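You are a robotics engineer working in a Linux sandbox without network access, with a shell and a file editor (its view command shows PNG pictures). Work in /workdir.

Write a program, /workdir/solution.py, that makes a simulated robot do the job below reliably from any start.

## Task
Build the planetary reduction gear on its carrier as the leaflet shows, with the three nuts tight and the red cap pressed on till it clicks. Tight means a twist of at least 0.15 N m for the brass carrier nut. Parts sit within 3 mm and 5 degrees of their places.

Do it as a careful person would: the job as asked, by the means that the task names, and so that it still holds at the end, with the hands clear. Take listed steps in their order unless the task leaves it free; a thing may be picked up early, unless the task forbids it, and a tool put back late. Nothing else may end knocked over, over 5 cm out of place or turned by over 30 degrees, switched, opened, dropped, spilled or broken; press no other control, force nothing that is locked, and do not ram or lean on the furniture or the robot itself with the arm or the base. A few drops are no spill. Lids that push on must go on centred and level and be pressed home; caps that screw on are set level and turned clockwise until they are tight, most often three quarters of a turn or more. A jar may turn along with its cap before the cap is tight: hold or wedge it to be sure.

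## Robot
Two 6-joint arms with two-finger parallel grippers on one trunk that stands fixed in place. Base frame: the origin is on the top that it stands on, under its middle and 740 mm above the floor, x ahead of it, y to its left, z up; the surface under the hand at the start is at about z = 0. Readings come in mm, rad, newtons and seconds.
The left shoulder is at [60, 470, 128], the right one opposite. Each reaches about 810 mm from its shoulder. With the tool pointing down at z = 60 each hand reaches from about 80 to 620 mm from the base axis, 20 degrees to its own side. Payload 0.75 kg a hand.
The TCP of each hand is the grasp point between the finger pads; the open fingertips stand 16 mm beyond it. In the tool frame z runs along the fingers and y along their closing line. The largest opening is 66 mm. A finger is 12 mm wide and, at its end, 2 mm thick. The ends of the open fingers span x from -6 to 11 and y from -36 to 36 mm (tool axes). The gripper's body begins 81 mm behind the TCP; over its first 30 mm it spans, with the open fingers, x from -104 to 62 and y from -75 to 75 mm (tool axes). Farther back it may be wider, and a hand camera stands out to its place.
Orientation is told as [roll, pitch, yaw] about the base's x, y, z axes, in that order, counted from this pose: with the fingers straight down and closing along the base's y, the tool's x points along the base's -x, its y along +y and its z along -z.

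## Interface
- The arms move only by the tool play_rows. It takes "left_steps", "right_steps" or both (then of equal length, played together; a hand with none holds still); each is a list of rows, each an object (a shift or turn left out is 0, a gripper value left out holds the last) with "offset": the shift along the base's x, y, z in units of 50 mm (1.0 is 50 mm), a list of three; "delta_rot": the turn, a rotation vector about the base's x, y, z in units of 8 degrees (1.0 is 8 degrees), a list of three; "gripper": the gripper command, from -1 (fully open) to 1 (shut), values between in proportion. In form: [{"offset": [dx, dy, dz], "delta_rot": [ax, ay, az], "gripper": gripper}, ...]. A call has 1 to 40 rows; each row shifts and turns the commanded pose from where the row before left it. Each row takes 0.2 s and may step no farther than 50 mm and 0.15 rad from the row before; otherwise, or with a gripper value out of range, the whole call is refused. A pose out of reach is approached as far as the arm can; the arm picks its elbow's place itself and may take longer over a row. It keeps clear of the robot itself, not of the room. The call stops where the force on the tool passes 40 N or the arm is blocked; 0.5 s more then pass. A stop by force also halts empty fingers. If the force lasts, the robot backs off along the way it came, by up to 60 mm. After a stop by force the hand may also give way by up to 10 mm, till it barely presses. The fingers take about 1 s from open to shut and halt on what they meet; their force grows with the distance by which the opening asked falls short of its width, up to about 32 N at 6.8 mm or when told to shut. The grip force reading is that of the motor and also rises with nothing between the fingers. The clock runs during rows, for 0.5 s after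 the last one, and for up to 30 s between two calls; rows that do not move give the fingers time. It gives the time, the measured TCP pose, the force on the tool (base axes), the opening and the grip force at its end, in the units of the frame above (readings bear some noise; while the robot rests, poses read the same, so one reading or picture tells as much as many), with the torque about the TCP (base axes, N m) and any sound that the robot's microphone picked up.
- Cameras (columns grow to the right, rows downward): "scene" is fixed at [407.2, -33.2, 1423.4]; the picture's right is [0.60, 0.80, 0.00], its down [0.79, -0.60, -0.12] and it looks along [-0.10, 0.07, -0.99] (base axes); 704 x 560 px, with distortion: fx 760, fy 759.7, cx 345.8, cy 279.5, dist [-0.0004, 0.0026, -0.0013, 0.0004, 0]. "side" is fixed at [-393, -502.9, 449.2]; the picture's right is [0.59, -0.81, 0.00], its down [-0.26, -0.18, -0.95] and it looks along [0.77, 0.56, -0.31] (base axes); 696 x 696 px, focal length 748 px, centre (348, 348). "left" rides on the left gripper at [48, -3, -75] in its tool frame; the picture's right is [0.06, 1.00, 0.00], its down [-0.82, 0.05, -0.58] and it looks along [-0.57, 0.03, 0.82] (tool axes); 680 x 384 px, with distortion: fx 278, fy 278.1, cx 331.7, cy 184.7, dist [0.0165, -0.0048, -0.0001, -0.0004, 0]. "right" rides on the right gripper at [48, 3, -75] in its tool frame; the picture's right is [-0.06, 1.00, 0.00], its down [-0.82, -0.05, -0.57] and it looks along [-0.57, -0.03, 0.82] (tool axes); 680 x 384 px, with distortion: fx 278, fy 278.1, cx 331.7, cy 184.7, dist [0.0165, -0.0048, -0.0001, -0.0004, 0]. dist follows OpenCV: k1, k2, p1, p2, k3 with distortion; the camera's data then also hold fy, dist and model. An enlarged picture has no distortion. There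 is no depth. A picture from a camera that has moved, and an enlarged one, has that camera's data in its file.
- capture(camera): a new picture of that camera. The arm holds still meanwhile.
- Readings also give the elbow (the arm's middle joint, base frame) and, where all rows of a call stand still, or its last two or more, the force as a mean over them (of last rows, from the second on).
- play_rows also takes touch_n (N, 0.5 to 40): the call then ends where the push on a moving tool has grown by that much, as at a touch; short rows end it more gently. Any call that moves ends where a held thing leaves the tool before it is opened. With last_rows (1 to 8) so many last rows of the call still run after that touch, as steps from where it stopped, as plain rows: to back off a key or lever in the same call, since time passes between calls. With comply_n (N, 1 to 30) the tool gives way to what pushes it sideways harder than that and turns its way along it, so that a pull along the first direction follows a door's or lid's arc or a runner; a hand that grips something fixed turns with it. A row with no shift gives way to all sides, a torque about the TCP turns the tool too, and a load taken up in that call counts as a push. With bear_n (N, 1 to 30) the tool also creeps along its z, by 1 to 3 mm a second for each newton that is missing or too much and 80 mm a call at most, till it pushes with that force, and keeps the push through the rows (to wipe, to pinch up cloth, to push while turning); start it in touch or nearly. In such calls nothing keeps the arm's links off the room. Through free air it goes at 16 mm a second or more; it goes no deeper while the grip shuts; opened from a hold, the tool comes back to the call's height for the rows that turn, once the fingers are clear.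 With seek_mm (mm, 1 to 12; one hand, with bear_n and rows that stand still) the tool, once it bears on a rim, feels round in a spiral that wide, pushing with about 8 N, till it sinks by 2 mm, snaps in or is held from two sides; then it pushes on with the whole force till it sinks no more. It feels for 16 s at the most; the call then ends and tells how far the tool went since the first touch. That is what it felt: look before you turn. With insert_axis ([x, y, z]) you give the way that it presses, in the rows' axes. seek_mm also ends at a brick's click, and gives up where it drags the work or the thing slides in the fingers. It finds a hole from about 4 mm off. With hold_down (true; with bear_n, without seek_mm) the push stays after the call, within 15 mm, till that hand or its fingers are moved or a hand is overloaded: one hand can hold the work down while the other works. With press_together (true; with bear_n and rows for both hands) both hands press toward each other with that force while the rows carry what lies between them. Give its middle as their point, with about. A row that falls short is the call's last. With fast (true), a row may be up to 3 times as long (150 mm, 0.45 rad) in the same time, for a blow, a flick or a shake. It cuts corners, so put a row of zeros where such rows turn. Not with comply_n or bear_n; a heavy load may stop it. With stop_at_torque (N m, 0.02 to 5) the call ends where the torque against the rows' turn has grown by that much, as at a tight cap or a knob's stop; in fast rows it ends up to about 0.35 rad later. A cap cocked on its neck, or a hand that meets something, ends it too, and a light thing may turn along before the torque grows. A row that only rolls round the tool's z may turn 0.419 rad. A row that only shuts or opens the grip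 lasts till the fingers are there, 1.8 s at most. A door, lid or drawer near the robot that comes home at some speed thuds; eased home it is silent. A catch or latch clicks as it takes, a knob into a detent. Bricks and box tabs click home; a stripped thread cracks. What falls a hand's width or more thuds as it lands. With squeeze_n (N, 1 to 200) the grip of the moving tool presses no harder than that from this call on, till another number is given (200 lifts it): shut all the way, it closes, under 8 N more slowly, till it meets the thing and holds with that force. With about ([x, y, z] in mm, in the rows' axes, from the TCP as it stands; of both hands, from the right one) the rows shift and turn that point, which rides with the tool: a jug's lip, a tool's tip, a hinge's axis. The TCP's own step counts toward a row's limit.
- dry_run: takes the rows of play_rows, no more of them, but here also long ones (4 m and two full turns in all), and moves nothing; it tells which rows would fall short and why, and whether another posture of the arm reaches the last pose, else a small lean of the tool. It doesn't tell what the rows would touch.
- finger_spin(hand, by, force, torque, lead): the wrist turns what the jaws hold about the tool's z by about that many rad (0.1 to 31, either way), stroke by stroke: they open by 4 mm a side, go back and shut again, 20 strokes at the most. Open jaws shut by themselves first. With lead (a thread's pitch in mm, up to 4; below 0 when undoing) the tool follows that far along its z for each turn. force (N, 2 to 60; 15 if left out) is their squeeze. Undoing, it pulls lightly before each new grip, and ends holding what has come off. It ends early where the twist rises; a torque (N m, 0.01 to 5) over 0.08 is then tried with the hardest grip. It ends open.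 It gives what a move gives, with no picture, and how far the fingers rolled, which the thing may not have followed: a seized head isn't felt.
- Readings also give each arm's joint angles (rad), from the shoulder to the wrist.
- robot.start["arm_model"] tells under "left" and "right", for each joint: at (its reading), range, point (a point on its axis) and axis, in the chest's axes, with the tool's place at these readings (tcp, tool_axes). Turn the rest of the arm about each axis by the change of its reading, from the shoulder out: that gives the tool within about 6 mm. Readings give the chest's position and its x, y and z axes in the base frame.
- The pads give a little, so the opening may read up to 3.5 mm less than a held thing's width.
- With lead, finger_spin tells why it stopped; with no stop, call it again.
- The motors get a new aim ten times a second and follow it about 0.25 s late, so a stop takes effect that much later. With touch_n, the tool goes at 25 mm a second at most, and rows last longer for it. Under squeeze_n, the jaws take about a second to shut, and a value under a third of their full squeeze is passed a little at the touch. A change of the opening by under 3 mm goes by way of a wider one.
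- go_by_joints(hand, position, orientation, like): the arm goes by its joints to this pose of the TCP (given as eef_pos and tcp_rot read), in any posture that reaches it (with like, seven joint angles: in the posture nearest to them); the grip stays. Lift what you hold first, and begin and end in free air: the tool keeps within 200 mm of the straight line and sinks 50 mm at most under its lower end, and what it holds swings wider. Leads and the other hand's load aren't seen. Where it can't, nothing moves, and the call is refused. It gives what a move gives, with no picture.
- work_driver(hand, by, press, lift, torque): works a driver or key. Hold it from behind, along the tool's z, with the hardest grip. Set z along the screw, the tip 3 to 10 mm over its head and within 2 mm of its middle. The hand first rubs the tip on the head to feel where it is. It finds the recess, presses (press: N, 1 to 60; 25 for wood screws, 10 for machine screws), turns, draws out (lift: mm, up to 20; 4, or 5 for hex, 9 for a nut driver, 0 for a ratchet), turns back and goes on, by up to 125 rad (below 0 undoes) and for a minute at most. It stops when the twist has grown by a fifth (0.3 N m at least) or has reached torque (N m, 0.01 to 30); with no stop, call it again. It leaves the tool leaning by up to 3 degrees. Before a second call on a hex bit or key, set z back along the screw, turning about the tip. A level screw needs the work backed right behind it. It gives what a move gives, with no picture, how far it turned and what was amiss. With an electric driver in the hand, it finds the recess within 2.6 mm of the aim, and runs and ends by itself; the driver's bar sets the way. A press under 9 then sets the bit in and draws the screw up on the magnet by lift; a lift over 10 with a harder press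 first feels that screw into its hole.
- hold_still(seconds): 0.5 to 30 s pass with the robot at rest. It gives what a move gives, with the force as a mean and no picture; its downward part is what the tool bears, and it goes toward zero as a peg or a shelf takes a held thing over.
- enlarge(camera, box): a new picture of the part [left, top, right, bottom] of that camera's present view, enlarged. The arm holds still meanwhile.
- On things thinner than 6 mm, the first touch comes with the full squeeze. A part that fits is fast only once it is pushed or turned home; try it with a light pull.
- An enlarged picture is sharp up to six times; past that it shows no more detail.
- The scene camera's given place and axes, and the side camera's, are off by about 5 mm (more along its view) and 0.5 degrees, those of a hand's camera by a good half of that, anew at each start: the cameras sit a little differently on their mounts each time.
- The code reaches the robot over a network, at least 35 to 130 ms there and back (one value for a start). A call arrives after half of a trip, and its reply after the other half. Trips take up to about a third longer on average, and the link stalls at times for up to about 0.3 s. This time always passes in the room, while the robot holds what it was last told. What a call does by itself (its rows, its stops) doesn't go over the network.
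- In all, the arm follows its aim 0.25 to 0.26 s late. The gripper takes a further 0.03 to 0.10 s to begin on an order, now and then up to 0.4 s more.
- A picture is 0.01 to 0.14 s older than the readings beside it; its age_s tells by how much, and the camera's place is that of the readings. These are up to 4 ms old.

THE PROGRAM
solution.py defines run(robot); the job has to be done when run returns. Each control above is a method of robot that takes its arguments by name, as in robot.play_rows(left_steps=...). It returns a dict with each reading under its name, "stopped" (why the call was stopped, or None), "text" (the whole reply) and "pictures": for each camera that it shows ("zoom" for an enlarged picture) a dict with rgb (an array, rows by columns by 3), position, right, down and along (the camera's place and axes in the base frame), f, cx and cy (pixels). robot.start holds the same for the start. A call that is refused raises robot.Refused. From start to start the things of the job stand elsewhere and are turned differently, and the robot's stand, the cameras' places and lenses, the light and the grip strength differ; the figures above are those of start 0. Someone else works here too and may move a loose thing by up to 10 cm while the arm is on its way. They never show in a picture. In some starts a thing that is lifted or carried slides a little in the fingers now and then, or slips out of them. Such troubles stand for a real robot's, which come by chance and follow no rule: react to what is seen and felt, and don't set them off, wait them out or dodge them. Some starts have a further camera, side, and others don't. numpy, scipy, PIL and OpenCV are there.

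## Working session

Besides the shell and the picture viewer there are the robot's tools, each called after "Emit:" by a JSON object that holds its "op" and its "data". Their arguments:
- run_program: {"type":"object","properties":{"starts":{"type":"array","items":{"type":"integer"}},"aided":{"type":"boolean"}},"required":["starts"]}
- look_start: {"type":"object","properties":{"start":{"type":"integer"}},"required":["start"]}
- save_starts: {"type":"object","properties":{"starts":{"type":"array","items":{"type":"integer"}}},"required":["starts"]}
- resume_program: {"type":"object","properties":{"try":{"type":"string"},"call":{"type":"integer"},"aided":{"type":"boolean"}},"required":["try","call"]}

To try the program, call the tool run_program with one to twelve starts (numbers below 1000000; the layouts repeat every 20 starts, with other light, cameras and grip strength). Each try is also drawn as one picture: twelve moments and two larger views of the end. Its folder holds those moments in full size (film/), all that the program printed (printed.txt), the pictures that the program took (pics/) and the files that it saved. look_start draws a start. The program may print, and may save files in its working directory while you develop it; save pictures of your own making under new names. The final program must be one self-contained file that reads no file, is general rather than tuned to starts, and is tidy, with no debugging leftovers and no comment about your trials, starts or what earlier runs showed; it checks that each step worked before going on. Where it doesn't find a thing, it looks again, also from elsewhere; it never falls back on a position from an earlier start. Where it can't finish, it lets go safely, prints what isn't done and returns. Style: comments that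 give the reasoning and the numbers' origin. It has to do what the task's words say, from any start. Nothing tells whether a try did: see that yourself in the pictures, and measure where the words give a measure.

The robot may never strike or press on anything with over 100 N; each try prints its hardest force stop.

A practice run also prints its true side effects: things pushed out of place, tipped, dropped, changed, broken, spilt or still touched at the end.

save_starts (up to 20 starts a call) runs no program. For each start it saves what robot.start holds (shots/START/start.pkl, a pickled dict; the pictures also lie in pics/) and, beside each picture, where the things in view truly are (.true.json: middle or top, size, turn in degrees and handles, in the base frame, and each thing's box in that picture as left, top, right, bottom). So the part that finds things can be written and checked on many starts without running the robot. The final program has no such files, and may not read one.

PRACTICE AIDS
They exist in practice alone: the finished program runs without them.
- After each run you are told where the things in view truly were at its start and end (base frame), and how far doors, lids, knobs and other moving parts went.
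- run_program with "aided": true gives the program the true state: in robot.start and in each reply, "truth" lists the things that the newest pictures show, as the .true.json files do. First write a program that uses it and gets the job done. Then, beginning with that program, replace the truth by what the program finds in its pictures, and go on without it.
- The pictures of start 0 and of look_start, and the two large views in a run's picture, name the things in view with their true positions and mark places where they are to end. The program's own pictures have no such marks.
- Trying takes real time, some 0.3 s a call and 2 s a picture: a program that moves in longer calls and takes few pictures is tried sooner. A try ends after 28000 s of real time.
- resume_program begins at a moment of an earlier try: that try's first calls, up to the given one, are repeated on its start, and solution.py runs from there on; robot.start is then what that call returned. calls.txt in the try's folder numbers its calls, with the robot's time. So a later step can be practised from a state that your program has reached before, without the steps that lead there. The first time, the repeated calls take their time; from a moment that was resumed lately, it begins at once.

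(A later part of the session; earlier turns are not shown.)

View /workdir/view/a.png

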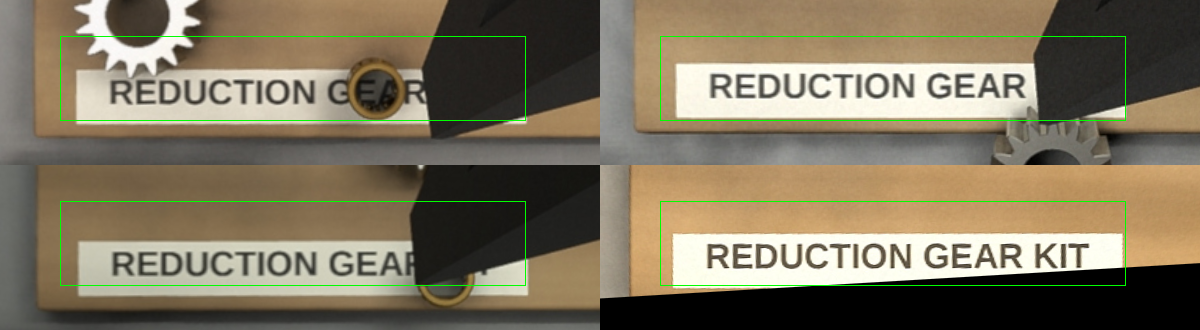

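```bash
cd /workdir; ls; ls src tools runs; wc -l src/*.py; cat src/a_base.py src/b_vision.py
```

```text
exp
pics
runs
shots
solution.py
src
start0
tools
view
runs:
002_start4
003_start0
003_start1
003_start2
003_start3
003_start5
003_start6
004_start24
004_start4
005_start24
005_start4
006_start1
006_start2
006_start24
006_start4
007_start4
008_start24
008_start4
008_start44
008_start64
009_start24
009_start4
009_start44
009_start64
010_start24
010_start4
010_start44
010_start64
011_start24
012_start0
012_start19
012_start3
012_start9
013_start0
013_start13
013_start17
013_start4

src:
a_base.py
b_vision.py
c_parts.py
d_arm.py
dev.py
e_bench.py
f_look.py
g_find.py
h_plan.py
i_work.py
j_job.py

tools:
build.sh
c.py
dv.py
ed.py
jl.py
kin.py
lg.py
mk.sh
mont.py
r8.py
show.py
stats.py
truth.py
v.py
vs.py
vz.py
   111 src/a_base.py
   312 src/b_vision.py
   106 src/c_parts.py
   262 src/d_arm.py
    60 src/dev.py
   198 src/e_bench.py
   169 src/f_look.py
   257 src/g_find.py
   237 src/h_plan.py
   310 src/i_work.py
   126 src/j_job.py
  2148 total
import functools
import math

import cv2
import numpy as np
from scipy.spatial.transform import Rotation

cv2.setNumThreads(1)
X, Y, Z = np.eye(3)
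DEG = np.pi / 180


class Setback(Exception):
    """A step went wrong in a way that another try may mend."""


class Shortfall(Setback):
    """The robot cut a move short to keep clear of itself."""


class Trouble(Exception):
    """Something that the program can't get past."""


# --------------------------------------------------------------------------------------------
# Poses: 4 x 4 matrices, mm and rad
# --------------------------------------------------------------------------------------------

def turn(vector):
    return cv2.Rodrigues(np.asarray(vector, float))[0]


def about_z(a):
    c, s = math.cos(a), math.sin(a)
    return np.array([[c, -s, 0], [s, c, 0], [0, 0, 1]])


def about_y(a):
    c, s = math.cos(a), math.sin(a)
    return np.array([[c, 0, s], [0, 1, 0], [-s, 0, c]])


def turn_vector(R):
    return Rotation.from_matrix(R).as_rotvec()


def pose(p=(0, 0, 0), R=None):
    T = np.eye(4)
    T[:3, 3] = p
    if R is not None:
        T[:3, :3] = R
    return T


def inv(T):
    return pose(-T[:3, :3].T @ T[:3, 3], T[:3, :3].T)


def apply(T, points):
    return np.asarray(points, float) @ T[:3, :3].T + T[:3, 3]


def nudged(T, step):
    """T shifted and turned by six numbers in its own axes."""
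    return T @ pose(step[:3], turn(step[3:]))


def step_between(A, B):
    D = inv(A) @ B
    return np.r_[D[:3, 3], turn_vector(D[:3, :3])]


def carried(T):
    """Takes a small step of a frame to the step of a frame that rides on it at T."""
    back = T[:3, :3].T
    return np.block([[back, back @ np.cross(np.eye(3), T[:3, 3]).T], [np.zeros((3, 3)), back]])


def between(A, B, share):
    return nudged(A, share * step_between(A, B))


def moved(T, shift):
    """T shifted in the base's axes."""
    return pose(T[:3, 3] + shift, T[:3, :3])


def unit(v):
    return np.asarray(v, float) / max(np.linalg.norm(v), 1e-9)


def wrap(a, period=2 * np.pi):
    return (a + period / 2) % period - period / 2


def polar(radius, angle, z=0.0):
    return np.array([radius * np.cos(angle), radius * np.sin(angle), z])


def circle(radius, z):
    return np.array([polar(radius, a, z) for a in np.linspace(0, 2 * np.pi, 12 + int(radius / 2), endpoint=False)])


def heading(v):
    return float(np.arctan2(v[1], v[0]))


def align(a, b):
    """The smallest turn that takes direction a to direction b."""
    axis = np.cross(a, b)
    return turn(unit(axis) * np.arctan2(np.linalg.norm(axis), np.dot(a, b)))


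# --------------------------------------------------------------------------------------------
# Seeing: edge models of known things are fitted to the sharp edges of a picture. Bare metal
# mirrors whatever is round it, so its outline is trusted and its shade is not.
# --------------------------------------------------------------------------------------------

class Shape:
    """The edges that a thing shows, and the upright cylinders with which it hides others."""

    def __init__(self):
        self.points, self.along, self.length = np.zeros((0, 3)), np.zeros((0, 3)), np.zeros(0)
        self.faces = np.zeros((0, 2, 3))  # an edge shows only if one of its two faces does
        self.rods, self.solids = [], []

    def _add(self, points, along, length, faces=None):
        self.points = np.vstack([self.points, points])
        self.along = np.vstack([self.along, along])
        self.length = np.r_[self.length, np.full(len(points), length)]
        self.faces = np.vstack([self.faces, np.zeros((len(points), 2, 3)) if faces is None else faces])
        return self

    def ring(self, r, z, at=(0, 0), weight=1.0, slopes=None):
        """slopes: how far the normals of its two faces lean outward from straight up."""
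        n = 32 if r < 8 else 48 if r < 25 else 128
        a = (np.arange(n) + 0.5) * 2 * np.pi / n
        out = np.c_[np.cos(a), np.sin(a), np.zeros(n)]
        faces = None if slopes is None else np.stack([out * np.sin(s) + Z * np.cos(s) for s in slopes], 1)
        return self._add(r * out + (at[0], at[1], z), np.cross(Z, out), weight * 2 * np.pi * r / n, faces)

    def tube(self, r, z0, z1, bevel, at=(0, 0), bore=0.0, bore_bevel=0.0, foot=True):
        """A turned body with bevelled edges; r may be 0 for a bore alone."""
        for radius, cut, way in ((r, bevel, 1), (bore, bore_bevel, -1)):
            if radius:
                lean = way * np.pi / 4
                self.ring(radius - way * cut, z1, at, slopes=(0, lean))
                self.ring(radius, z1 - cut, at, slopes=(lean, 2 * lean))
                if foot:
                    self.ring(radius, z0 + cut, at, slopes=(2 * lean, 3 * lean))
                    self.ring(radius - way * cut, z0, at, slopes=(3 * lean, 4 * lean))
        if r:
            self.rod(r, z0 + bevel * foot, z1 - bevel, at)
            self.solid(r, z0 + bevel * foot, z1 - bevel, at, [(at[0], at[1], bore)] if bore else [])
        return self

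    def line(self, a, b, n=6, faces=None, weight=1.0):
        a, b = np.array(a, float), np.array(b, float)
        return self._add(a + np.outer((np.arange(n) + 0.5) / n, b - a), np.tile(unit(b - a), (n, 1)),
                         weight * np.linalg.norm(b - a) / n, None if faces is None else np.tile(faces, (n, 1, 1)))

    def block(self, corners, z0, z1, n=6, weight=1.0):
        """A prism on corners that run anticlockwise."""
        corners = [np.array([x, y, 0.0]) for x, y, *_ in corners]
        walls = [unit(np.cross(b - a, Z)) for a, b in zip(corners, corners[1:] + corners[:1])]
        for k, (a, b) in enumerate(zip(corners, corners[1:] + corners[:1])):
            self.line(a + z1 * Z, b + z1 * Z, n, (walls[k], Z), weight)
            self.line(a + z0 * Z, b + z0 * Z, n, (walls[k], walls[k]), weight / 2)
            self.line(a + z0 * Z, a + z1 * Z, 8, (walls[k - 1], walls[k]), weight / 2)
        return self

    def teeth(self, count, z, flank, face=1):
        """A gear's face; flank lists (radius, half thickness) from a tooth's root to its tip."""
        side = [(r, math.asin(half / r)) for r, half in flank]
        tooth = [(r, -a) for r, a in side] + side[::-1]
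        corners = [polar(r, a + 2 * np.pi * k / count, z) for k in range(count) for r, a in tooth]
        for a, b in zip(corners, corners[1:] + corners[:1]):
            self.line(a, b, 1, (face * Z, face * Z))
        return self

    def rod(self, r, z0, z1, at=(0, 0)):
        """The two sides of a cylinder's outline, which depend on where it is seen from."""
        self.rods.append((at[0], at[1], r, z0, z1))
        return self

    def solid(self, r, z0, z1, at=(0, 0), holes=()):
        self.solids.append((at[0], at[1], r, z0, z1, holes))
        return self

    def hides(self, points, eye):
        """Which points are hidden from the eye (both in this shape's axes)."""
        ray = eye - points
        rise = np.where(np.abs(ray[:, 2]) < 1e-6, 1e-6, ray[:, 2])
        flat = np.maximum((ray[:, :2] ** 2).sum(1), 1e-9)
        hidden = np.zeros(len(points), bool)
        skin = 0.06  # an edge must not be hidden by the face that it lies on
        for x, y, r, z0, z1, holes in self.solids:
            ta, tb = (z0 + skin - points[:, 2]) / rise, (z1 - skin - points[:, 2]) / rise
            t0, t1 = np.maximum(np.minimum(ta, tb), 0), np.minimum(np.maximum(ta, tb), 1)
            off = points[:, :2] - (x, y)
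            t = np.clip(-(off * ray[:, :2]).sum(1) / flat, t0, np.maximum(t0, t1))
            hit = (t1 > t0) & (((off + t[:, None] * ray[:, :2]) ** 2).sum(1) < (r - skin) ** 2)
            for hx, hy, hr in holes:
                off = points[:, :2] - (hx, hy)
                ends = [((off + s[:, None] * ray[:, :2]) ** 2).sum(1) for s in (t0, t1)]
                hit &= np.maximum(*ends) > (hr + skin) ** 2
            hidden |= hit
        return hidden

    def edges(self, eye):
        """Points, directions and lengths of the edges seen from the eye."""
        facing = (np.einsum('ifk,ik->if', self.faces, eye - self.points) >= 0).any(1)
        points, along, length = [self.points[facing]], [self.along[facing]], [self.length[facing]]
        for x, y, r, z0, z1 in self.rods:
            off = eye[:2] - (x, y)
            if np.hypot(*off) > r:
                n = 6 if z1 - z0 < 8 else 16
                z = z0 + (np.arange(n) + 0.5) * (z1 - z0) / n
                for side in (-1, 1):
                    foot = polar(r, heading(off) + side * np.arccos(r / np.hypot(*off))) + (x, y, 0)
                    points.append(foot + np.outer(z, Z))
                    along.append(np.tile(Z, (n, 1)))
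                    length.append(np.full(n, (z1 - z0) / n))
        points, along, length = np.vstack(points), np.vstack(along), np.concatenate(length)
        seen = ~self.hides(points, eye)
        return points[seen], along[seen], length[seen]


def camera_pose(picture):
    axes = np.array([picture['right'], picture['down'], picture['along']], float).T
    return pose(picture['position'], Rotation.from_matrix(axes).as_matrix())


class View:
    """A picture without distortion, with the strength and direction of its edges."""
    BINS = 8

    def __init__(self, picture, T=None):
        self.rgb, self.T = picture['rgb'], T  # T: where the camera truly is
        self.f, self.centre = float(picture['f']), np.array([picture['cx'], picture['cy']], float)
        if 'dist' in picture:
            K = np.array([[self.f, 0, self.centre[0]], [0, picture['fy'], self.centre[1]], [0, 0, 1]])
            pinhole = np.array([[self.f, 0, self.centre[0]], [0, self.f, self.centre[1]], [0, 0, 1]])
            maps = cv2.initUndistortRectifyMap(K, np.asarray(picture['dist'], float), None, pinhole,
                                               self.rgb.shape[1::-1], cv2.CV_32FC1)
            self.rgb = cv2.remap(self.rgb, *maps, cv2.INTER_LINEAR, borderMode=cv2.BORDER_REPLICATE)
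        self.size = np.array(self.rgb.shape[1::-1])
        self.blind = np.zeros(self.rgb.shape[:2], np.uint8)  # where the fingers are
        self.hiders = []                                     # (shape, pose in the camera's axes)
        # The root evens out the grain between dark and bright places.
        smooth = cv2.GaussianBlur(np.sqrt(self.rgb.astype(np.float32) + 8), (0, 0), 0.8)
        gx, gy = (cv2.Scharr(smooth, cv2.CV_32F, *d, scale=1 / 32) for d in ((1, 0), (0, 1)))
        self.tensor = np.dstack([(gx * gx).sum(2), (gx * gy).sum(2), (gy * gy).sum(2)])
        self.floor = 14 * float(np.median((self.tensor[::4, ::4, 0] + self.tensor[::4, ::4, 2]))) + 0.004
        self.muted = np.zeros((self.BINS, *self.blind.shape), np.uint8)  # known edges, by direction
        self._maps = {}

    def project(self, points):
        return self.centre + self.f * points[..., :2] / np.maximum(points[..., 2:], 1e-3)

    def pixel(self, points):
        """Where points of the base frame are in the picture."""
        return self.project(apply(inv(self.T), points))

    def place(self, pixel, height):
        """The point at this height that a pixel shows."""
        ray = self.T[:3, :3] @ np.r_[(pixel - self.centre) / self.f, 1.0]
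        return self.T[:3, 3] + ray * (height - self.T[2, 3]) / ray[2]

    def scale(self, point):
        """Pixels to the mm at a point of the base frame."""
        return self.f / max(apply(inv(self.T), point)[2], 20)

    def silhouette(self, points, margin=0):
        """The pixels within the hull of these points (camera's axes)."""
        hull = cv2.convexHull(np.clip(self.project(points), -1e5, 1e5).astype(np.int32))
        mask = cv2.fillConvexPoly(np.zeros_like(self.blind), hull, 1)
        return cv2.polylines(mask, [hull], True, 1, 2 * margin + 1) > 0

    def ignore(self, mask):
        self.blind[mask] = 1
        for maps in self._maps.values():
            maps[:, mask] = 0

    def mute(self, shape, T, margin):
        """Keeps the edges of a known thing (base frame) out of the slides, but not those that cross them."""
        _, _, uv, normal, length, _ = self.outline(shape, inv(self.T) @ T, whole=True)
        half = np.maximum(length, 8)[:, None] / 2 * normal[:, ::-1] * (1, -1)
        strokes, bins = np.stack([uv - half, uv + half], 1).round().astype(np.int32), self.bins(normal)
        for k, layer in enumerate(self.muted):
            cv2.polylines(layer, list(strokes[(bins - k + 1) % self.BINS < 3]), False, 1, 2 * margin + 1)
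        for maps in self._maps.values():
            maps[self.muted > 0] = 0

    def bins(self, normal):
        return np.round(np.arctan2(normal[:, 1], normal[:, 0]) * self.BINS / np.pi).astype(int) % self.BINS

    def redness(self):
        """How far red outweighs green: about 0.3 for wood and brass, over 1 for the cap."""
        return np.log((self.rgb[..., 0] + 3.0) / (self.rgb[..., 1] + 3.0))

    def keep_red(self):
        """Drops the edges that are not of something red."""
        red = cv2.blur(self.redness(), (3, 3)) > 0.7
        self.tensor[cv2.dilate(np.uint8(red), np.ones((9, 9), np.uint8)) == 0] = 0
        self._maps = {}

    def outline(self, shape, T, whole=False):
        """The edges of shape at T (camera's axes) that this picture should show, and their share of all."""
        points, along, length = shape.edges(inv(T)[:3, 3])
        P, D = apply(T, points), along @ T[:3, :3].T
        uv = self.project(P)
        keep = (P[:, 2] > 20) & (uv > 3).all(1) & (uv < self.size - 4).all(1)
        if not whole:
            keep[keep] = self.blind[uv[keep, 1].astype(int), uv[keep, 0].astype(int)] == 0
        for other, where in self.hiders:
            if keep.any():
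                back = inv(where)
                keep[keep] = ~other.hides(apply(back, P[keep]), back[:3, 3])
        share = length[keep].sum() / max(length.sum(), 1e-9)
        points, P, D, uv, length = points[keep], P[keep], D[keep], uv[keep], length[keep]
        tangent = self.f * (D[:, :2] - P[:, :2] * D[:, 2:] / P[:, 2:]) / P[:, 2:]
        scale = np.maximum(np.linalg.norm(tangent, axis=1), 1e-6)
        normal = np.c_[-tangent[:, 1], tangent[:, 0]] / scale[:, None]
        return points, P, uv, normal, length * scale, share

    def crossings(self, uv, normal, reach):
        """Along each normal: where edges of that direction cross it, and how clear each is."""
        s = np.arange(-np.ceil(reach) - 1, np.ceil(reach) + 1.1, 1.0, dtype=np.float32)
        at = (uv[:, None, :] + s[None, :, None] * normal[:, None, :]).astype(np.float32)
        t = cv2.remap(self.tensor, at[..., 0], at[..., 1], cv2.INTER_LINEAR)
        nx, ny = normal[:, :1], normal[:, 1:]
        power = np.maximum(t[..., 0] * nx * nx + 2 * t[..., 1] * nx * ny + t[..., 2] * ny * ny, 0)
        g = np.sqrt(power)
        before, mid, after = g[:, :-2], g[:, 1:-1], g[:, 2:]
        peak = (mid >= before) & (mid > after)
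        shift = 0.5 * (before - after) / np.minimum(before - 2 * mid + after, -1e-9)
        square = (power / (t[..., 0] + t[..., 2] + 1e-9))[:, 1:-1] ** 4
        clear = np.where(peak, square * mid ** 2 / (mid ** 2 + self.floor), 0)
        return s[1:-1] + np.where(peak, shift, 0), clear

    def direction_maps(self, slack):
        """Per direction: how clear an edge of that direction lies within slack pixels."""
        if slack not in self._maps:
            a, b, c = cv2.split(self.tensor)
            power = a + c
            g = np.sqrt(power)
            sharp = np.clip(3 * (g - cv2.blur(g, (7, 7))) / (g + 1e-6), 0, 1)  # not soft shadows
            clear = sharp * power / (power + self.floor)
            cos2, sin2 = (a - c) / (power + 1e-9), 2 * b / (power + 1e-9)
            kernel = np.ones((2 * slack + 1,) * 2, np.uint8)
            maps = []
            for k in range(self.BINS):
                angle = 2 * np.pi * k / self.BINS
                fits = np.clip((cos2 * np.float32(np.cos(angle)) + sin2 * np.float32(np.sin(angle)) - 0.6) / 0.3, 0, 1)
                maps.append(cv2.blur(cv2.dilate(clear * fits, kernel), (3, 3)))
            self._maps[slack] = np.array(maps) * ((self.blind | self.muted) == 0)
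            self._maps[slack][:, [0, -1]] = self._maps[slack][:, :, [0, -1]] = 0
        return self._maps[slack]

    def slide(self, shape, T, reach, slack=2, most=120):
        """Slides the outline over the picture: the best score and the shift (pixels) that gave it."""
        _, _, uv, normal, length, share = self.outline(shape, T, whole=True)
        if share < 0.15:
            return 0.0, np.zeros(2)
        marks = np.searchsorted(np.cumsum(length), (np.arange(most) + 0.5) * length.sum() / most)
        uv, k = uv[marks], self.bins(normal[marks])
        steps = np.arange(-(reach // slack), reach // slack + 1).astype(int) * slack
        u = np.clip(np.round(uv[:, :1]).astype(int) + steps, 0, self.size[0] - 1)
        v = np.clip(np.round(uv[:, 1:]).astype(int) + steps, 0, self.size[1] - 1)
        score = self.direction_maps(slack)[k[:, None, None], v[:, :, None], u[:, None, :]].mean(0)
        row, column = np.unravel_index(score.argmax(), score.shape)
        return float(score[row, column]), steps[[column, row]]

    def fit(self, shape, T, doubt, reach=8.0, expected=None):
        """Moves T till the outline lies on the picture's edges.

        doubt is the covariance of T's step from expected. The pull of each edge fades with its
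        distance, over a range that narrows from reach to a pixel.
        """
        expected = T if expected is None else expected
        belief = np.linalg.inv(doubt)
        ranges = [reach]
        while ranges[-1] > 1.0:
            ranges.append(max(ranges[-1] / 2, 1.0))
        for width in ranges + [1.0]:
            points, P, uv, normal, length, share = self.outline(shape, T)
            if len(uv) < 8:
                return Fit(expected, doubt)
            offsets, clear = self.crossings(uv, normal, 2.5 * width)
            push = self.f * np.c_[normal, -(normal * P[:, :2]).sum(1) / P[:, 2]] / P[:, 2:] @ T[:3, :3]
            J = np.c_[push, np.cross(points, push)]
            count = length / 12  # errors along an edge are alike over about 12 pixels
            strayed, step = step_between(expected, T), np.zeros(6)
            for _ in range(4):
                pull = clear * np.exp(-0.5 * ((offsets - (J @ step)[:, None]) / width) ** 2)
                total = pull.sum(1)
                target = (pull * offsets).sum(1) / (total + 1e-9)
                weight = count * total / (total + 0.25) / max(0.7, 0.5 * width) ** 2
                information = J.T @ (weight[:, None] * J) + belief
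                step = np.linalg.solve(information, J.T @ (weight * target) - belief @ strayed)
            T = nudged(T, step)
        match = (clear * np.exp(-0.5 * ((offsets - (J @ step)[:, None]) / 1.2) ** 2)).max(1)
        # Straight clutter can match one or two sides of an outline, but not all of them.
        outward = normal * np.sign(((uv - (uv.min(0) + uv.max(0)) / 2) * normal).sum(1))[:, None]
        sides = np.maximum(outward @ polar(1, np.arange(8) * np.pi / 4, np.zeros(8))[:2], 0) ** 4 * length[:, None]
        weakest = (match @ sides / (sides.sum(0) + 0.005 * length.sum())).min()
        return Fit(T, np.linalg.inv(information), match @ length / length.sum(), weakest, length.sum(), share)


class Fit:
    """A fitted pose and its covariance. share: how much of the outline is in sight; length: that in
    pixels; score: how much of it lies on edges; weakest: the same for its worst side."""

    def __init__(self, T, covariance, score=0.0, weakest=0.0, length=0.0, share=0.0):
        self.T, self.covariance, self.score, self.weakest = T, covariance, score, weakest
        self.length, self.share, self.quality = length, share, (score + weakest) / 2


def spread(shifts, turns, T=np.eye(4)):
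    """The covariance of a thing at T in a frame that is this unsure (mm and rad, by its axes)."""
    C = carried(T)
    return C @ np.diag(np.r_[np.broadcast_to(shifts, 3), np.broadcast_to(turns, 3)] ** 2) @ C.T
```

```bash
cd /workdir; cat src/c_parts.py src/d_arm.py
```

```text
# --------------------------------------------------------------------------------------------
# The kit. Sizes are measured in close-ups. Each part has z along its axis, from its underside.
# --------------------------------------------------------------------------------------------

SIDE = (np.pi / 2, np.pi / 2)  # an edge that shows only with the outer wall
BOARD_TOP, PEG_TOP, DISC_TOP = 12.0, 21.0, 41.0
ORBIT = 40.5                   # pins and studs stand on this circle: module 2.25, 20 + 16 teeth
PINS = [polar(ORBIT, k * 120 * DEG) for k in range(3)]
STUDS = [polar(ORBIT, (60 + k * 120) * DEG) for k in range(3)]


def carrier_shape():
    """z counts from the top of the disc."""
    shape = Shape().ring(65.74, 0).ring(65.74, -13.56, weight=0.3).solid(65.74, -13.56, 0)
    shape.tube(6.93, 0, 48.33, 1.13, foot=False)
    for pin, stud in zip(PINS, STUDS):
        shape.ring(6.58, 0, pin)
        shape.rod(7.45, 0, 19.57, stud).ring(7.45, 19.57, stud).solid(7.45, 0, 19.57, stud)
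        shape.rod(3.94, 19.57, 41.47, stud).ring(3.02, 42.39, stud).solid(3.94, 19.57, 41.47, stud)
    corners = [(1, 1), (-1, 1), (-1, -1), (1, -1)]
    for (a, b), (c, d) in zip(corners, corners[1:] + corners[:1]):
        shape.line((59.66 * a, 59.66 * b, -19.68), (59.66 * c, 59.66 * d, -19.68), 40)
        shape.ring(4.64, -19.68, (52.11 * a, 52.11 * b))
    return shape


def planet_shape():
    shape = Shape().teeth(16, 16, [(15.0, 1.75), (17.95, 1.0), (19.7, 0.35)])
    shape.ring(10.19, 16, slopes=(0, -0.8)).ring(9.7, 0.5, weight=0.5, slopes=(-1.57, -1.57))
    return shape.solid(17, 0, 15.5, holes=[(0, 0, 9.7)])


def sun_shape():
    shape = Shape().teeth(20, 16, [(19.5, 1.77), (22.0, 1.13), (24.25, 0.45)])
    return shape.tube(14, 16, 34.2, 1.2, bore=7.5, bore_bevel=1.2, foot=False).solid(21.5, 0, 15.5, holes=[(0, 0, 7.5)])


def annulus_shape():
    shape = Shape().teeth(52, 19, [(61.37, 2.17), (58.71, 1.19), (56.63, 0.72)])
    return shape.ring(65.56, 19).ring(65.7, 0, weight=0.3, slopes=SIDE).solid(65.5, 0, 18.7, holes=[(0, 0, 58.5)])


def cover_shape():
    shape = Shape().ring(53.2, 9).ring(53.4, 0.4, weight=0.5, slopes=SIDE).ring(20.1, 18.2).ring(15.43, 18.2)
    for pin, stud in zip(PINS, STUDS):
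        shape.ring(7.5, 9, pin, 2).ring(5.64, 9, stud, 2)
    holes = [(0, 0, 15)] + [(*at[:2], 7) for at in PINS] + [(*at[:2], 5.1) for at in STUDS]
    return shape.solid(53.2, 0.4, 9, holes=holes).solid(20.1, 9, 18, holes=holes[:1])


def nut_shape():
    """Fingers bear fully on it along its y, which runs through two of the corners that show."""
    shape = Shape()
    for k in range(6):
        a, b = (30 + k * 60) * DEG, (90 + k * 60) * DEG
        wall, last = polar(1, a + 30 * DEG), polar(1, a - 30 * DEG)
        shape.line(polar(10.2, a, 20), polar(10.2, b, 20), 8, (Z, Z))
        shape.line(polar(10.95, a, 19.4), polar(10.95, b, 19.4), 8, (wall, wall), 0.5)
        shape.line(polar(10.95, a, 2), polar(10.95, a, 19.4), 10, (last, wall), 0.6)
    shape.ring(4.93, 20, slopes=(0, 0)).ring(11.4, 1.6, weight=0.6, slopes=(0, 1.57))
    shape.ring(11.0, 0, slopes=(np.pi, np.pi)).ring(5.5, 0, slopes=(np.pi, np.pi))
    return shape.solid(9.5, 2, 19.9, holes=[(0, 0, 4.3)]).solid(11, 0.1, 1.6, holes=[(0, 0, 4.3)])


def cap_shape():
    return Shape().tube(11.5, 0, 12.6, 0.7).ring(11.5, 8.7, weight=0.5, slopes=SIDE).ring(7.5, 0, slopes=(np.pi, np.pi))


class Kind:
    """rings: its body as (inner radius, outer radius, bottom, top).
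    hold: the width that the fingers take, how high their tips are then, and how far (rad) they
    may slant across the part when it is fitted.
    turns: how many teeth or sides it has, 0 if it is round.
    weight: in N, where it is enough to bend the arm."""

    def __init__(self, name, shape, rings, hold, turns=0, reversible=True, weight=0.0):
        self.name, self.shape, self.rings = name, shape, rings
        self.width, self.hold_height, self.slant = hold
        self.turns, self.reversible, self.weight = turns, reversible, weight
        self.radius, self.height = max(ring[1] for ring in rings), max(ring[3] for ring in rings)
        self.middle = self.height / 2 * Z
        self.points = np.vstack([circle(outer, z) for _, outer, z0, z1 in rings for z in (z0, z1)])

    def span(self, hold):
        """Its width between the fingers, with this pose in the tool's axes."""
        return self.height if abs(hold[1, 2]) > 0.7 else self.width


CARRIER = carrier_shape()
PIN = Kind('pin', Shape().tube(6, 0, 36, 1.5), [(0, 6, 0, 36)], (12, 23, 0.5))
WASHER = Kind('washer', Shape().tube(13.5, 0, 3, 0.8, bore=6.55, bore_bevel=0.8), [(6.5, 13.5, 0, 3)], (27, -1.2, 0.5))
THRUST = Kind('thrust ring', Shape().tube(17.5, 0, 3, 0.8, bore=7.55, bore_bevel=0.8), [(7.5, 17.5, 0, 3)], (35, -1.2, 0.5))
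CAGE = Kind('cage', Shape().tube(9.17, 0, 16.1, 0.6, bore=6.5, bore_bevel=0.6), [(6.5, 9.2, 0, 16.1)], (18.4, 7, 0.5))
SUN = Kind('sun', sun_shape(), [(7.5, 24.5, 0, 16), (7.5, 14, 16, 34.2)], (28, 21, 0.5), 20, False, 1.7)
PLANET = Kind('planet', planet_shape(), [(9.7, 20, 0, 16)], (39.6, 7, 0.33), 16, True, 0.9)
ANNULUS = Kind('annulus', annulus_shape(), [(56.5, 65.7, 0, 19)], (9.2, 6, 0.17), 52, True, 4.3)
COVER = Kind('cover', cover_shape(), [(15, 53.5, 0, 9), (15, 20.5, 9, 18.2)], (41, 11.5, 0.5), 3, False, 5.5)
NUT = Kind('nut', nut_shape(), [(4, 11.2, 0, 20)], (20, 10, 0), 6, False)
CAP = Kind('cap', cap_shape(), [(0, 11.5, 0, 12.6)], (23, 4, 0.33), 0, False)
# The board has three empty wooden sockets, and pegs that lift the flat parts.
SOCKET = Kind('socket', Shape().ring(12, 10).ring(6.7, 10).ring(12, 0, weight=0.5, slopes=SIDE).solid(12, 0, 10, holes=[(0, 0, 6.7)]),
              [(6.7, 12, 0, 10)], (24, 5, 0))
KIT = {ANNULUS: 1, COVER: 1, SUN: 1, PLANET: 3, THRUST: 1, WASHER: 3, NUT: 3, CAP: 1, CAGE: 3, PIN: 3, SOCKET: 3}
PEGGED = (WASHER, THRUST, COVER)


# --------------------------------------------------------------------------------------------
# An arm: its true pose from its readings, and moves that allow for its soft, sticky joints
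# --------------------------------------------------------------------------------------------

DOWN = np.diag([-1.0, 1.0, -1.0])  # the tool's axes at roll = pitch = yaw = 0
TIP = np.array([3.4, 0.0, 16.0])   # the middle between the fingertips, in the tool's axes
WIDEST = 66.0
STIFFNESS = np.array([60, 200, 170, 20, 35, 10])  # N m per rad, from the joints' give under load


def grip_row(opening):
    return {'gripper': float(np.clip(1 - 2 * opening / WIDEST, -1, 1))}


class Arm:
    """Joints are counted as: heading, upper arm from upright, elbow bend, roll, pitch, spin."""

    def __init__(self, robot, side):
        self.robot, self.side = robot, side
        start = robot.start
        model = start['arm_model'][side]
        shoulder, elbow, wrist = np.array(model['point'])[[1, 3, 5]]
        self.shoulder = shoulder + start['chest position']
        self.lengths = np.linalg.norm([elbow - shoulder, wrist - elbow, model['tcp'] - wrist], axis=1)
        crook = math.acos(unit(elbow - shoulder)[2]) - model['at'][1]  # the upper arm isn't straight
        self.limits = np.array(model['range'])[[0, 1, 3, 4, 5, 6]] + np.outer([0, crook, -crook, 0, 0, 0], [1, 1])
        self.heard = ''
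        self.take_in(start)
        self.drawn_mount = inv(self.frames(self.q)[0]) @ camera_pose(start['pictures'][side])
        self.errors = np.zeros(15)  # six joint zeros, the give of three joints, the camera's seat
        # Command less reading, per joint (mrad): friction, friction under load, sag, a constant.
        # These are typical values; the arm learns its own as it moves. The first six numbers of
        # the doubt are for the commanded pose itself, which the robot doesn't tell.
        self.lag = np.array([[4.7, 1, 5, 2.5, 1.5, 5.5], [0, 12, 1.5, 0, 1, 0], [0, -16, -12, -8, -4, 0], [0] * 6]) / 1000
        self.doubt = np.diag(np.r_[np.zeros(6), np.repeat([1.5, 2.5, 7, 2], 6) / 1000] ** 2)
        self.load = 0.0                    # what pulls the hand down (N); below 0 it presses
        self.held, self.hold = None, None  # the kind of part in the hand, and its pose in the tool's axes
        self.lose_aim()

    def frames(self, q):
        """The tool's pose, and each joint's axis and a point on it."""
        waist = about_z(q[0])
        upper = waist @ about_y(q[1])
        fore = upper @ about_y(q[2])
        rolled = fore @ about_z(q[3])
        tool = rolled @ about_y(q[4]) @ about_z(q[5])
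        elbow = self.shoulder + self.lengths[0] * upper[:, 2]
        wrist = elbow + self.lengths[1] * fore[:, 2]
        return (pose(wrist + self.lengths[2] * tool[:, 2], tool),
                np.array([Z, waist[:, 1], waist[:, 1], fore[:, 2], rolled[:, 1], tool[:, 2]]),
                np.array([self.shoulder, self.shoulder, elbow, wrist, wrist, wrist]))

    def angles(self, T):
        """The joints, elbow up, that put the tool at T or stretch toward it."""
        a, b, c = self.lengths
        x, y, z = T[:3, 3] - c * T[:3, 2] - self.shoulder
        out = math.hypot(x, y)
        bend = math.acos(min(1.0, max(-1.0, (out * out + z * z - a * a - b * b) / (2 * a * b))))
        upper = math.atan2(out, z) - math.atan2(b * math.sin(bend), a + b * math.cos(bend))
        W = (about_z(math.atan2(y, x)) @ about_y(upper + bend)).T @ T[:3, :3]
        return np.array([math.atan2(y, x), upper, bend, math.atan2(W[1, 2], W[0, 2]),
                         math.acos(min(1.0, max(-1.0, W[2, 2]))), math.atan2(W[2, 1], -W[2, 0])])

    def weights(self, q):
        """The arm's own weight on each joint, as a share of about the most that it gets."""
        fore = math.sin(q[1] + q[2])
        hand = fore * math.cos(q[4]) + math.cos(q[1] + q[2]) * math.sin(q[4]) * math.cos(q[3])
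        return np.array([0, 0.55 * math.sin(q[1]) + 0.55 * fore + 0.15 * hand, fore + 0.3 * hand,
                         -fore * math.sin(q[4]) * math.sin(q[3]),
                         math.cos(q[1] + q[2]) * math.sin(q[4]) + fore * math.cos(q[4]) * math.cos(q[3]), 0])

    def true_angles(self, q):
        give = np.zeros(6)
        give[[1, 2, 4]] = self.errors[6:9]
        return q + self.errors[:6] + give * self.weights(q)

    def tool(self, q=None):
        """Where the tool truly is."""
        return self.frames(self.true_angles(self.q if q is None else q))[0]

    def solve(self, T):
        """The readings at which the tool is truly at T."""
        true = q = self.angles(T)
        for _ in range(3):
            q = q + true - self.true_angles(q)
        return q

    def slack(self, q):
        """How far (rad) q keeps from the joints' ends, from a straight elbow or wrist, and from
        poking the elbow out to the side, where a wall may be."""
        outward = np.sign(self.shoulder[1]) * math.sin(q[0]) * math.sin(q[1])
        return min((q - self.limits[:, 0]).min(), (self.limits[:, 1] - q).min(), q[2] - 0.35, q[4] - 0.2,
                   2.0 - abs(q[3]), 2 * (0.25 - outward))

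    def strain(self, T):
        """A cost that grows as the arm nears the end of its reach, where it is soft and inexact."""
        slack = self.slack(self.solve(T))
        return np.inf if slack < 0.02 else 1.5 * math.exp(-slack / 0.2)

    @property
    def mount(self):
        return nudged(self.drawn_mount, self.errors[9:])

    @property
    def has_it(self):
        """Whether the fingers are shut on something as wide as what they took; the pads give by 3.5 mm."""
        return self.held is not None and -6 < self.width - self.held.span(self.hold) < 4

    def take_in(self, reply):
        self.reply = reply
        R = Rotation.from_euler('xyz', reply[self.side + '_tcp_rot']).as_matrix() @ DOWN
        self.q = self.angles(pose(reply[self.side + '_eef_pos'], R))
        self.width = reply[self.side + '_grip_width']
        self.heard += str(reply.get('heard', ''))

    def rates(self, q):
        """How the tool moves, in its own axes, with each joint."""
        T, axes, points = self.frames(q)
        return np.vstack([(np.cross(axes, T[:3, 3] - points) @ T[:3, :3]).T, (axes @ T[:3, :3]).T])

    def causes(self, q, lean):
        weights = self.weights(q)
        return np.array([lean, lean * np.abs(weights), weights, np.ones(6)])

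    def command(self, q, lean):
        aim = q + (self.lag * self.causes(q, lean)).sum(0)
        if self.load:
            T, axes, points = self.frames(q)
            aim += self.load * np.cross(axes, T[:3, 3] - points)[:, 2] / 1000 / STIFFNESS
        return aim

    def learn(self, slid):
        """A Kalman step from the joints that slid to rest in free air."""
        T = self.frames(self.aim)[0]
        joints = np.linalg.inv(self.rates(self.aim))
        joints[:, :3] = joints[:, :3] @ T[:3, :3].T
        H = np.hstack([-joints] + [np.diag(row) for row in self.causes(self.q, self.lean)])[slid]
        # The motors' aim wanders by some mrad in the tool's turn, far less in its place.
        noise = (joints * np.repeat([0.3, 0.0035], 3) ** 2) @ joints.T + 0.0012 ** 2 * np.eye(6)
        noise, surprise = noise[np.ix_(slid, slid)], (self.aim - self.command(self.q, self.lean))[slid]
        self.unsure(0.15, 0.0005)
        excess = surprise @ np.linalg.solve(H @ self.doubt @ H.T + noise, surprise) / 40
        if excess > 1:  # something was touched, or the command has jumped: that isn't friction
            self.unsure(3 * math.sqrt(excess), 0.01 * math.sqrt(excess))
            DEV.note('  surprise', excess, surprise * 1000)  #dev
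        gain = self.doubt @ H.T @ np.linalg.inv(H @ self.doubt @ H.T + noise)
        change = gain @ surprise
        self.doubt -= gain @ H @ self.doubt
        self.lag += change[6:].reshape(4, 6)
        self.aim = self.angles(pose(T[:3, 3] + change[:3], T[:3, :3] @ turn(change[3:6])))

    def unsure(self, shift, angle):
        self.doubt[:6, :6] += np.diag(np.repeat([shift, angle], 3) ** 2)

    def bear(self, load):
        self.unsure(0.4 * abs(load - self.load), 0)
        self.load = load

    def lose_aim(self):
        """The robot has set its command by itself, to about where the arm is."""
        self.lean = np.zeros(6)
        self.aim = self.command(self.q, self.lean)
        self.unsure(8, 0.02)

    def play(self, rows, **options):
        try:
            self.take_in(self.robot.play_rows(**{self.side + '_steps': rows}, **options))
        except self.robot.Refused as refusal:
            raise Setback(f'a move was refused: {refusal}') from refusal
        if self.reply['stopped']:
            self.lose_aim()
            raise Setback(self.reply['stopped'])
        if 'out of reach' in self.reply['text']:
            self.lose_aim()
            self.unsure(15, 0.05)
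            raise Shortfall(f'the {self.side} arm fell short')

    def send(self, aims, opening=None, **options):
        """Plays joint commands as rows."""
        rows = []
        last = self.frames(self.aim)[0]
        for aim in aims:
            T = self.frames(aim)[0]
            shift, spin = T[:3, 3] - last[:3, 3], turn_vector(T[:3, :3] @ last[:3, :3].T)
            parts = int(max(np.linalg.norm(shift) / 49, np.linalg.norm(spin) / 0.148)) + 1
            rows += [{'offset': list(shift / parts / 50), 'delta_rot': list(spin / parts / (8 * DEG))}] * parts
            last = T
        if opening is not None:
            rows[0] = dict(rows[0], **grip_row(opening))
        for first in range(0, len(rows), 40):
            self.play(rows[first:first + 40], **options)
        self.aim = aims[-1]

    def leg(self, start, end, straight, speed):
        """Joint readings, one a row, that ease from start to end; speed is in mm a row."""
        A, B = self.tool(start), self.tool(end)
        step = step_between(A, B)
        turned = max(np.linalg.norm(step[3:]), np.abs(end - start).max())
        rows = max(np.linalg.norm(step[:3]) / speed, turned / min(0.135, speed / 200))
        pace = np.minimum(np.arange(1, int(rows) + 4), 3.0)
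        pace = np.minimum(pace, pace[::-1] - 0.5)
        shares = np.cumsum(pace) / pace.sum()
        if straight:
            return [self.solve(nudged(A, share * step)) for share in shares[:-1]] + [end]
        return [start + share * (end - start) for share in shares]

    def follow(self, path, free=True, opening=None):
        """Leads each joint by its friction in the way that it has to go. free: nothing is touched."""
        aims, last, run = [], self.q, np.zeros(6)
        for q in path:
            step = q - last
            lean = np.where(np.abs(step) > 1e-5, np.sign(step), self.lean)
            run = np.where(lean == self.lean, run, 0) + np.abs(step)
            self.lean, last = lean, q
            aims.append(self.command(q, lean))
        self.send(aims + aims[-1:], opening)
        if free:
            self.learn(run > 0.008)

    def move(self, T, speed=30.0, straight=True, **options):
        self.follow(self.leg(self.q, self.solve(T), straight, speed), **options)

    def miss(self, T):
        return self.tool()[:3, 3] - T[:3, 3]

    def settle(self, T, tolerance, tries=3):
        """Brings the tool to T within the tolerance (mm). Joints stick in small corrections, so
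        each new try takes a run-up from above and from one side."""
        self.move(T, 8)
        run_up = self.solve(moved(T, 6 * Z + 4 * unit(np.cross(Z, T[:3, 3] - self.shoulder))))
        for _ in range(tries):
            DEV.note('  settle', self.miss(T))  #dev
            if np.linalg.norm(self.miss(T) * (1, 1, 0.4)) < tolerance:
                return
            self.follow(self.leg(self.q, run_up, True, 8)[1:] + self.leg(run_up, self.solve(T), True, 8))
        DEV.note('  settle', self.miss(T), 'gave up')  #dev
        if np.linalg.norm(self.miss(T) * (1, 1, 0.5)) > 3.5:
            raise Setback('the hand did not get to its place')

    def relax(self):
        """Takes away any push that the hand has on what it touches."""
        self.bear(0)
        self.follow([self.q], free=False)

    def grip(self, opening):
        self.send([self.aim], opening)

    def roll(self, angle, opening, **options):
        """Sets the fingers, then turns the last joint alone, as fast as it may go."""
        count = int(abs(angle) / 0.41) + 1
        row = {'delta_rot': list(self.frames(self.aim)[0][:3, 2] * angle / count / (8 * DEG))}
        self.play([grip_row(opening)] + [row] * count, **options)
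        self.aim = self.aim + (0, 0, 0, 0, 0, angle)
        self.lean[5] = np.sign(angle)

    def twist(self, angle, **options):
        """Turns the tool slowly about the middle of its pads, where they bear evenly."""
        T = self.frames(self.aim)[0] @ pose(TIP)
        angles = np.linspace(0, angle, int(angle / 0.1) + 2)
        self.send([self.angles(T @ pose(R=about_z(a)) @ pose(-TIP)) for a in (*angles[1:], angle, angle)], **options)
```

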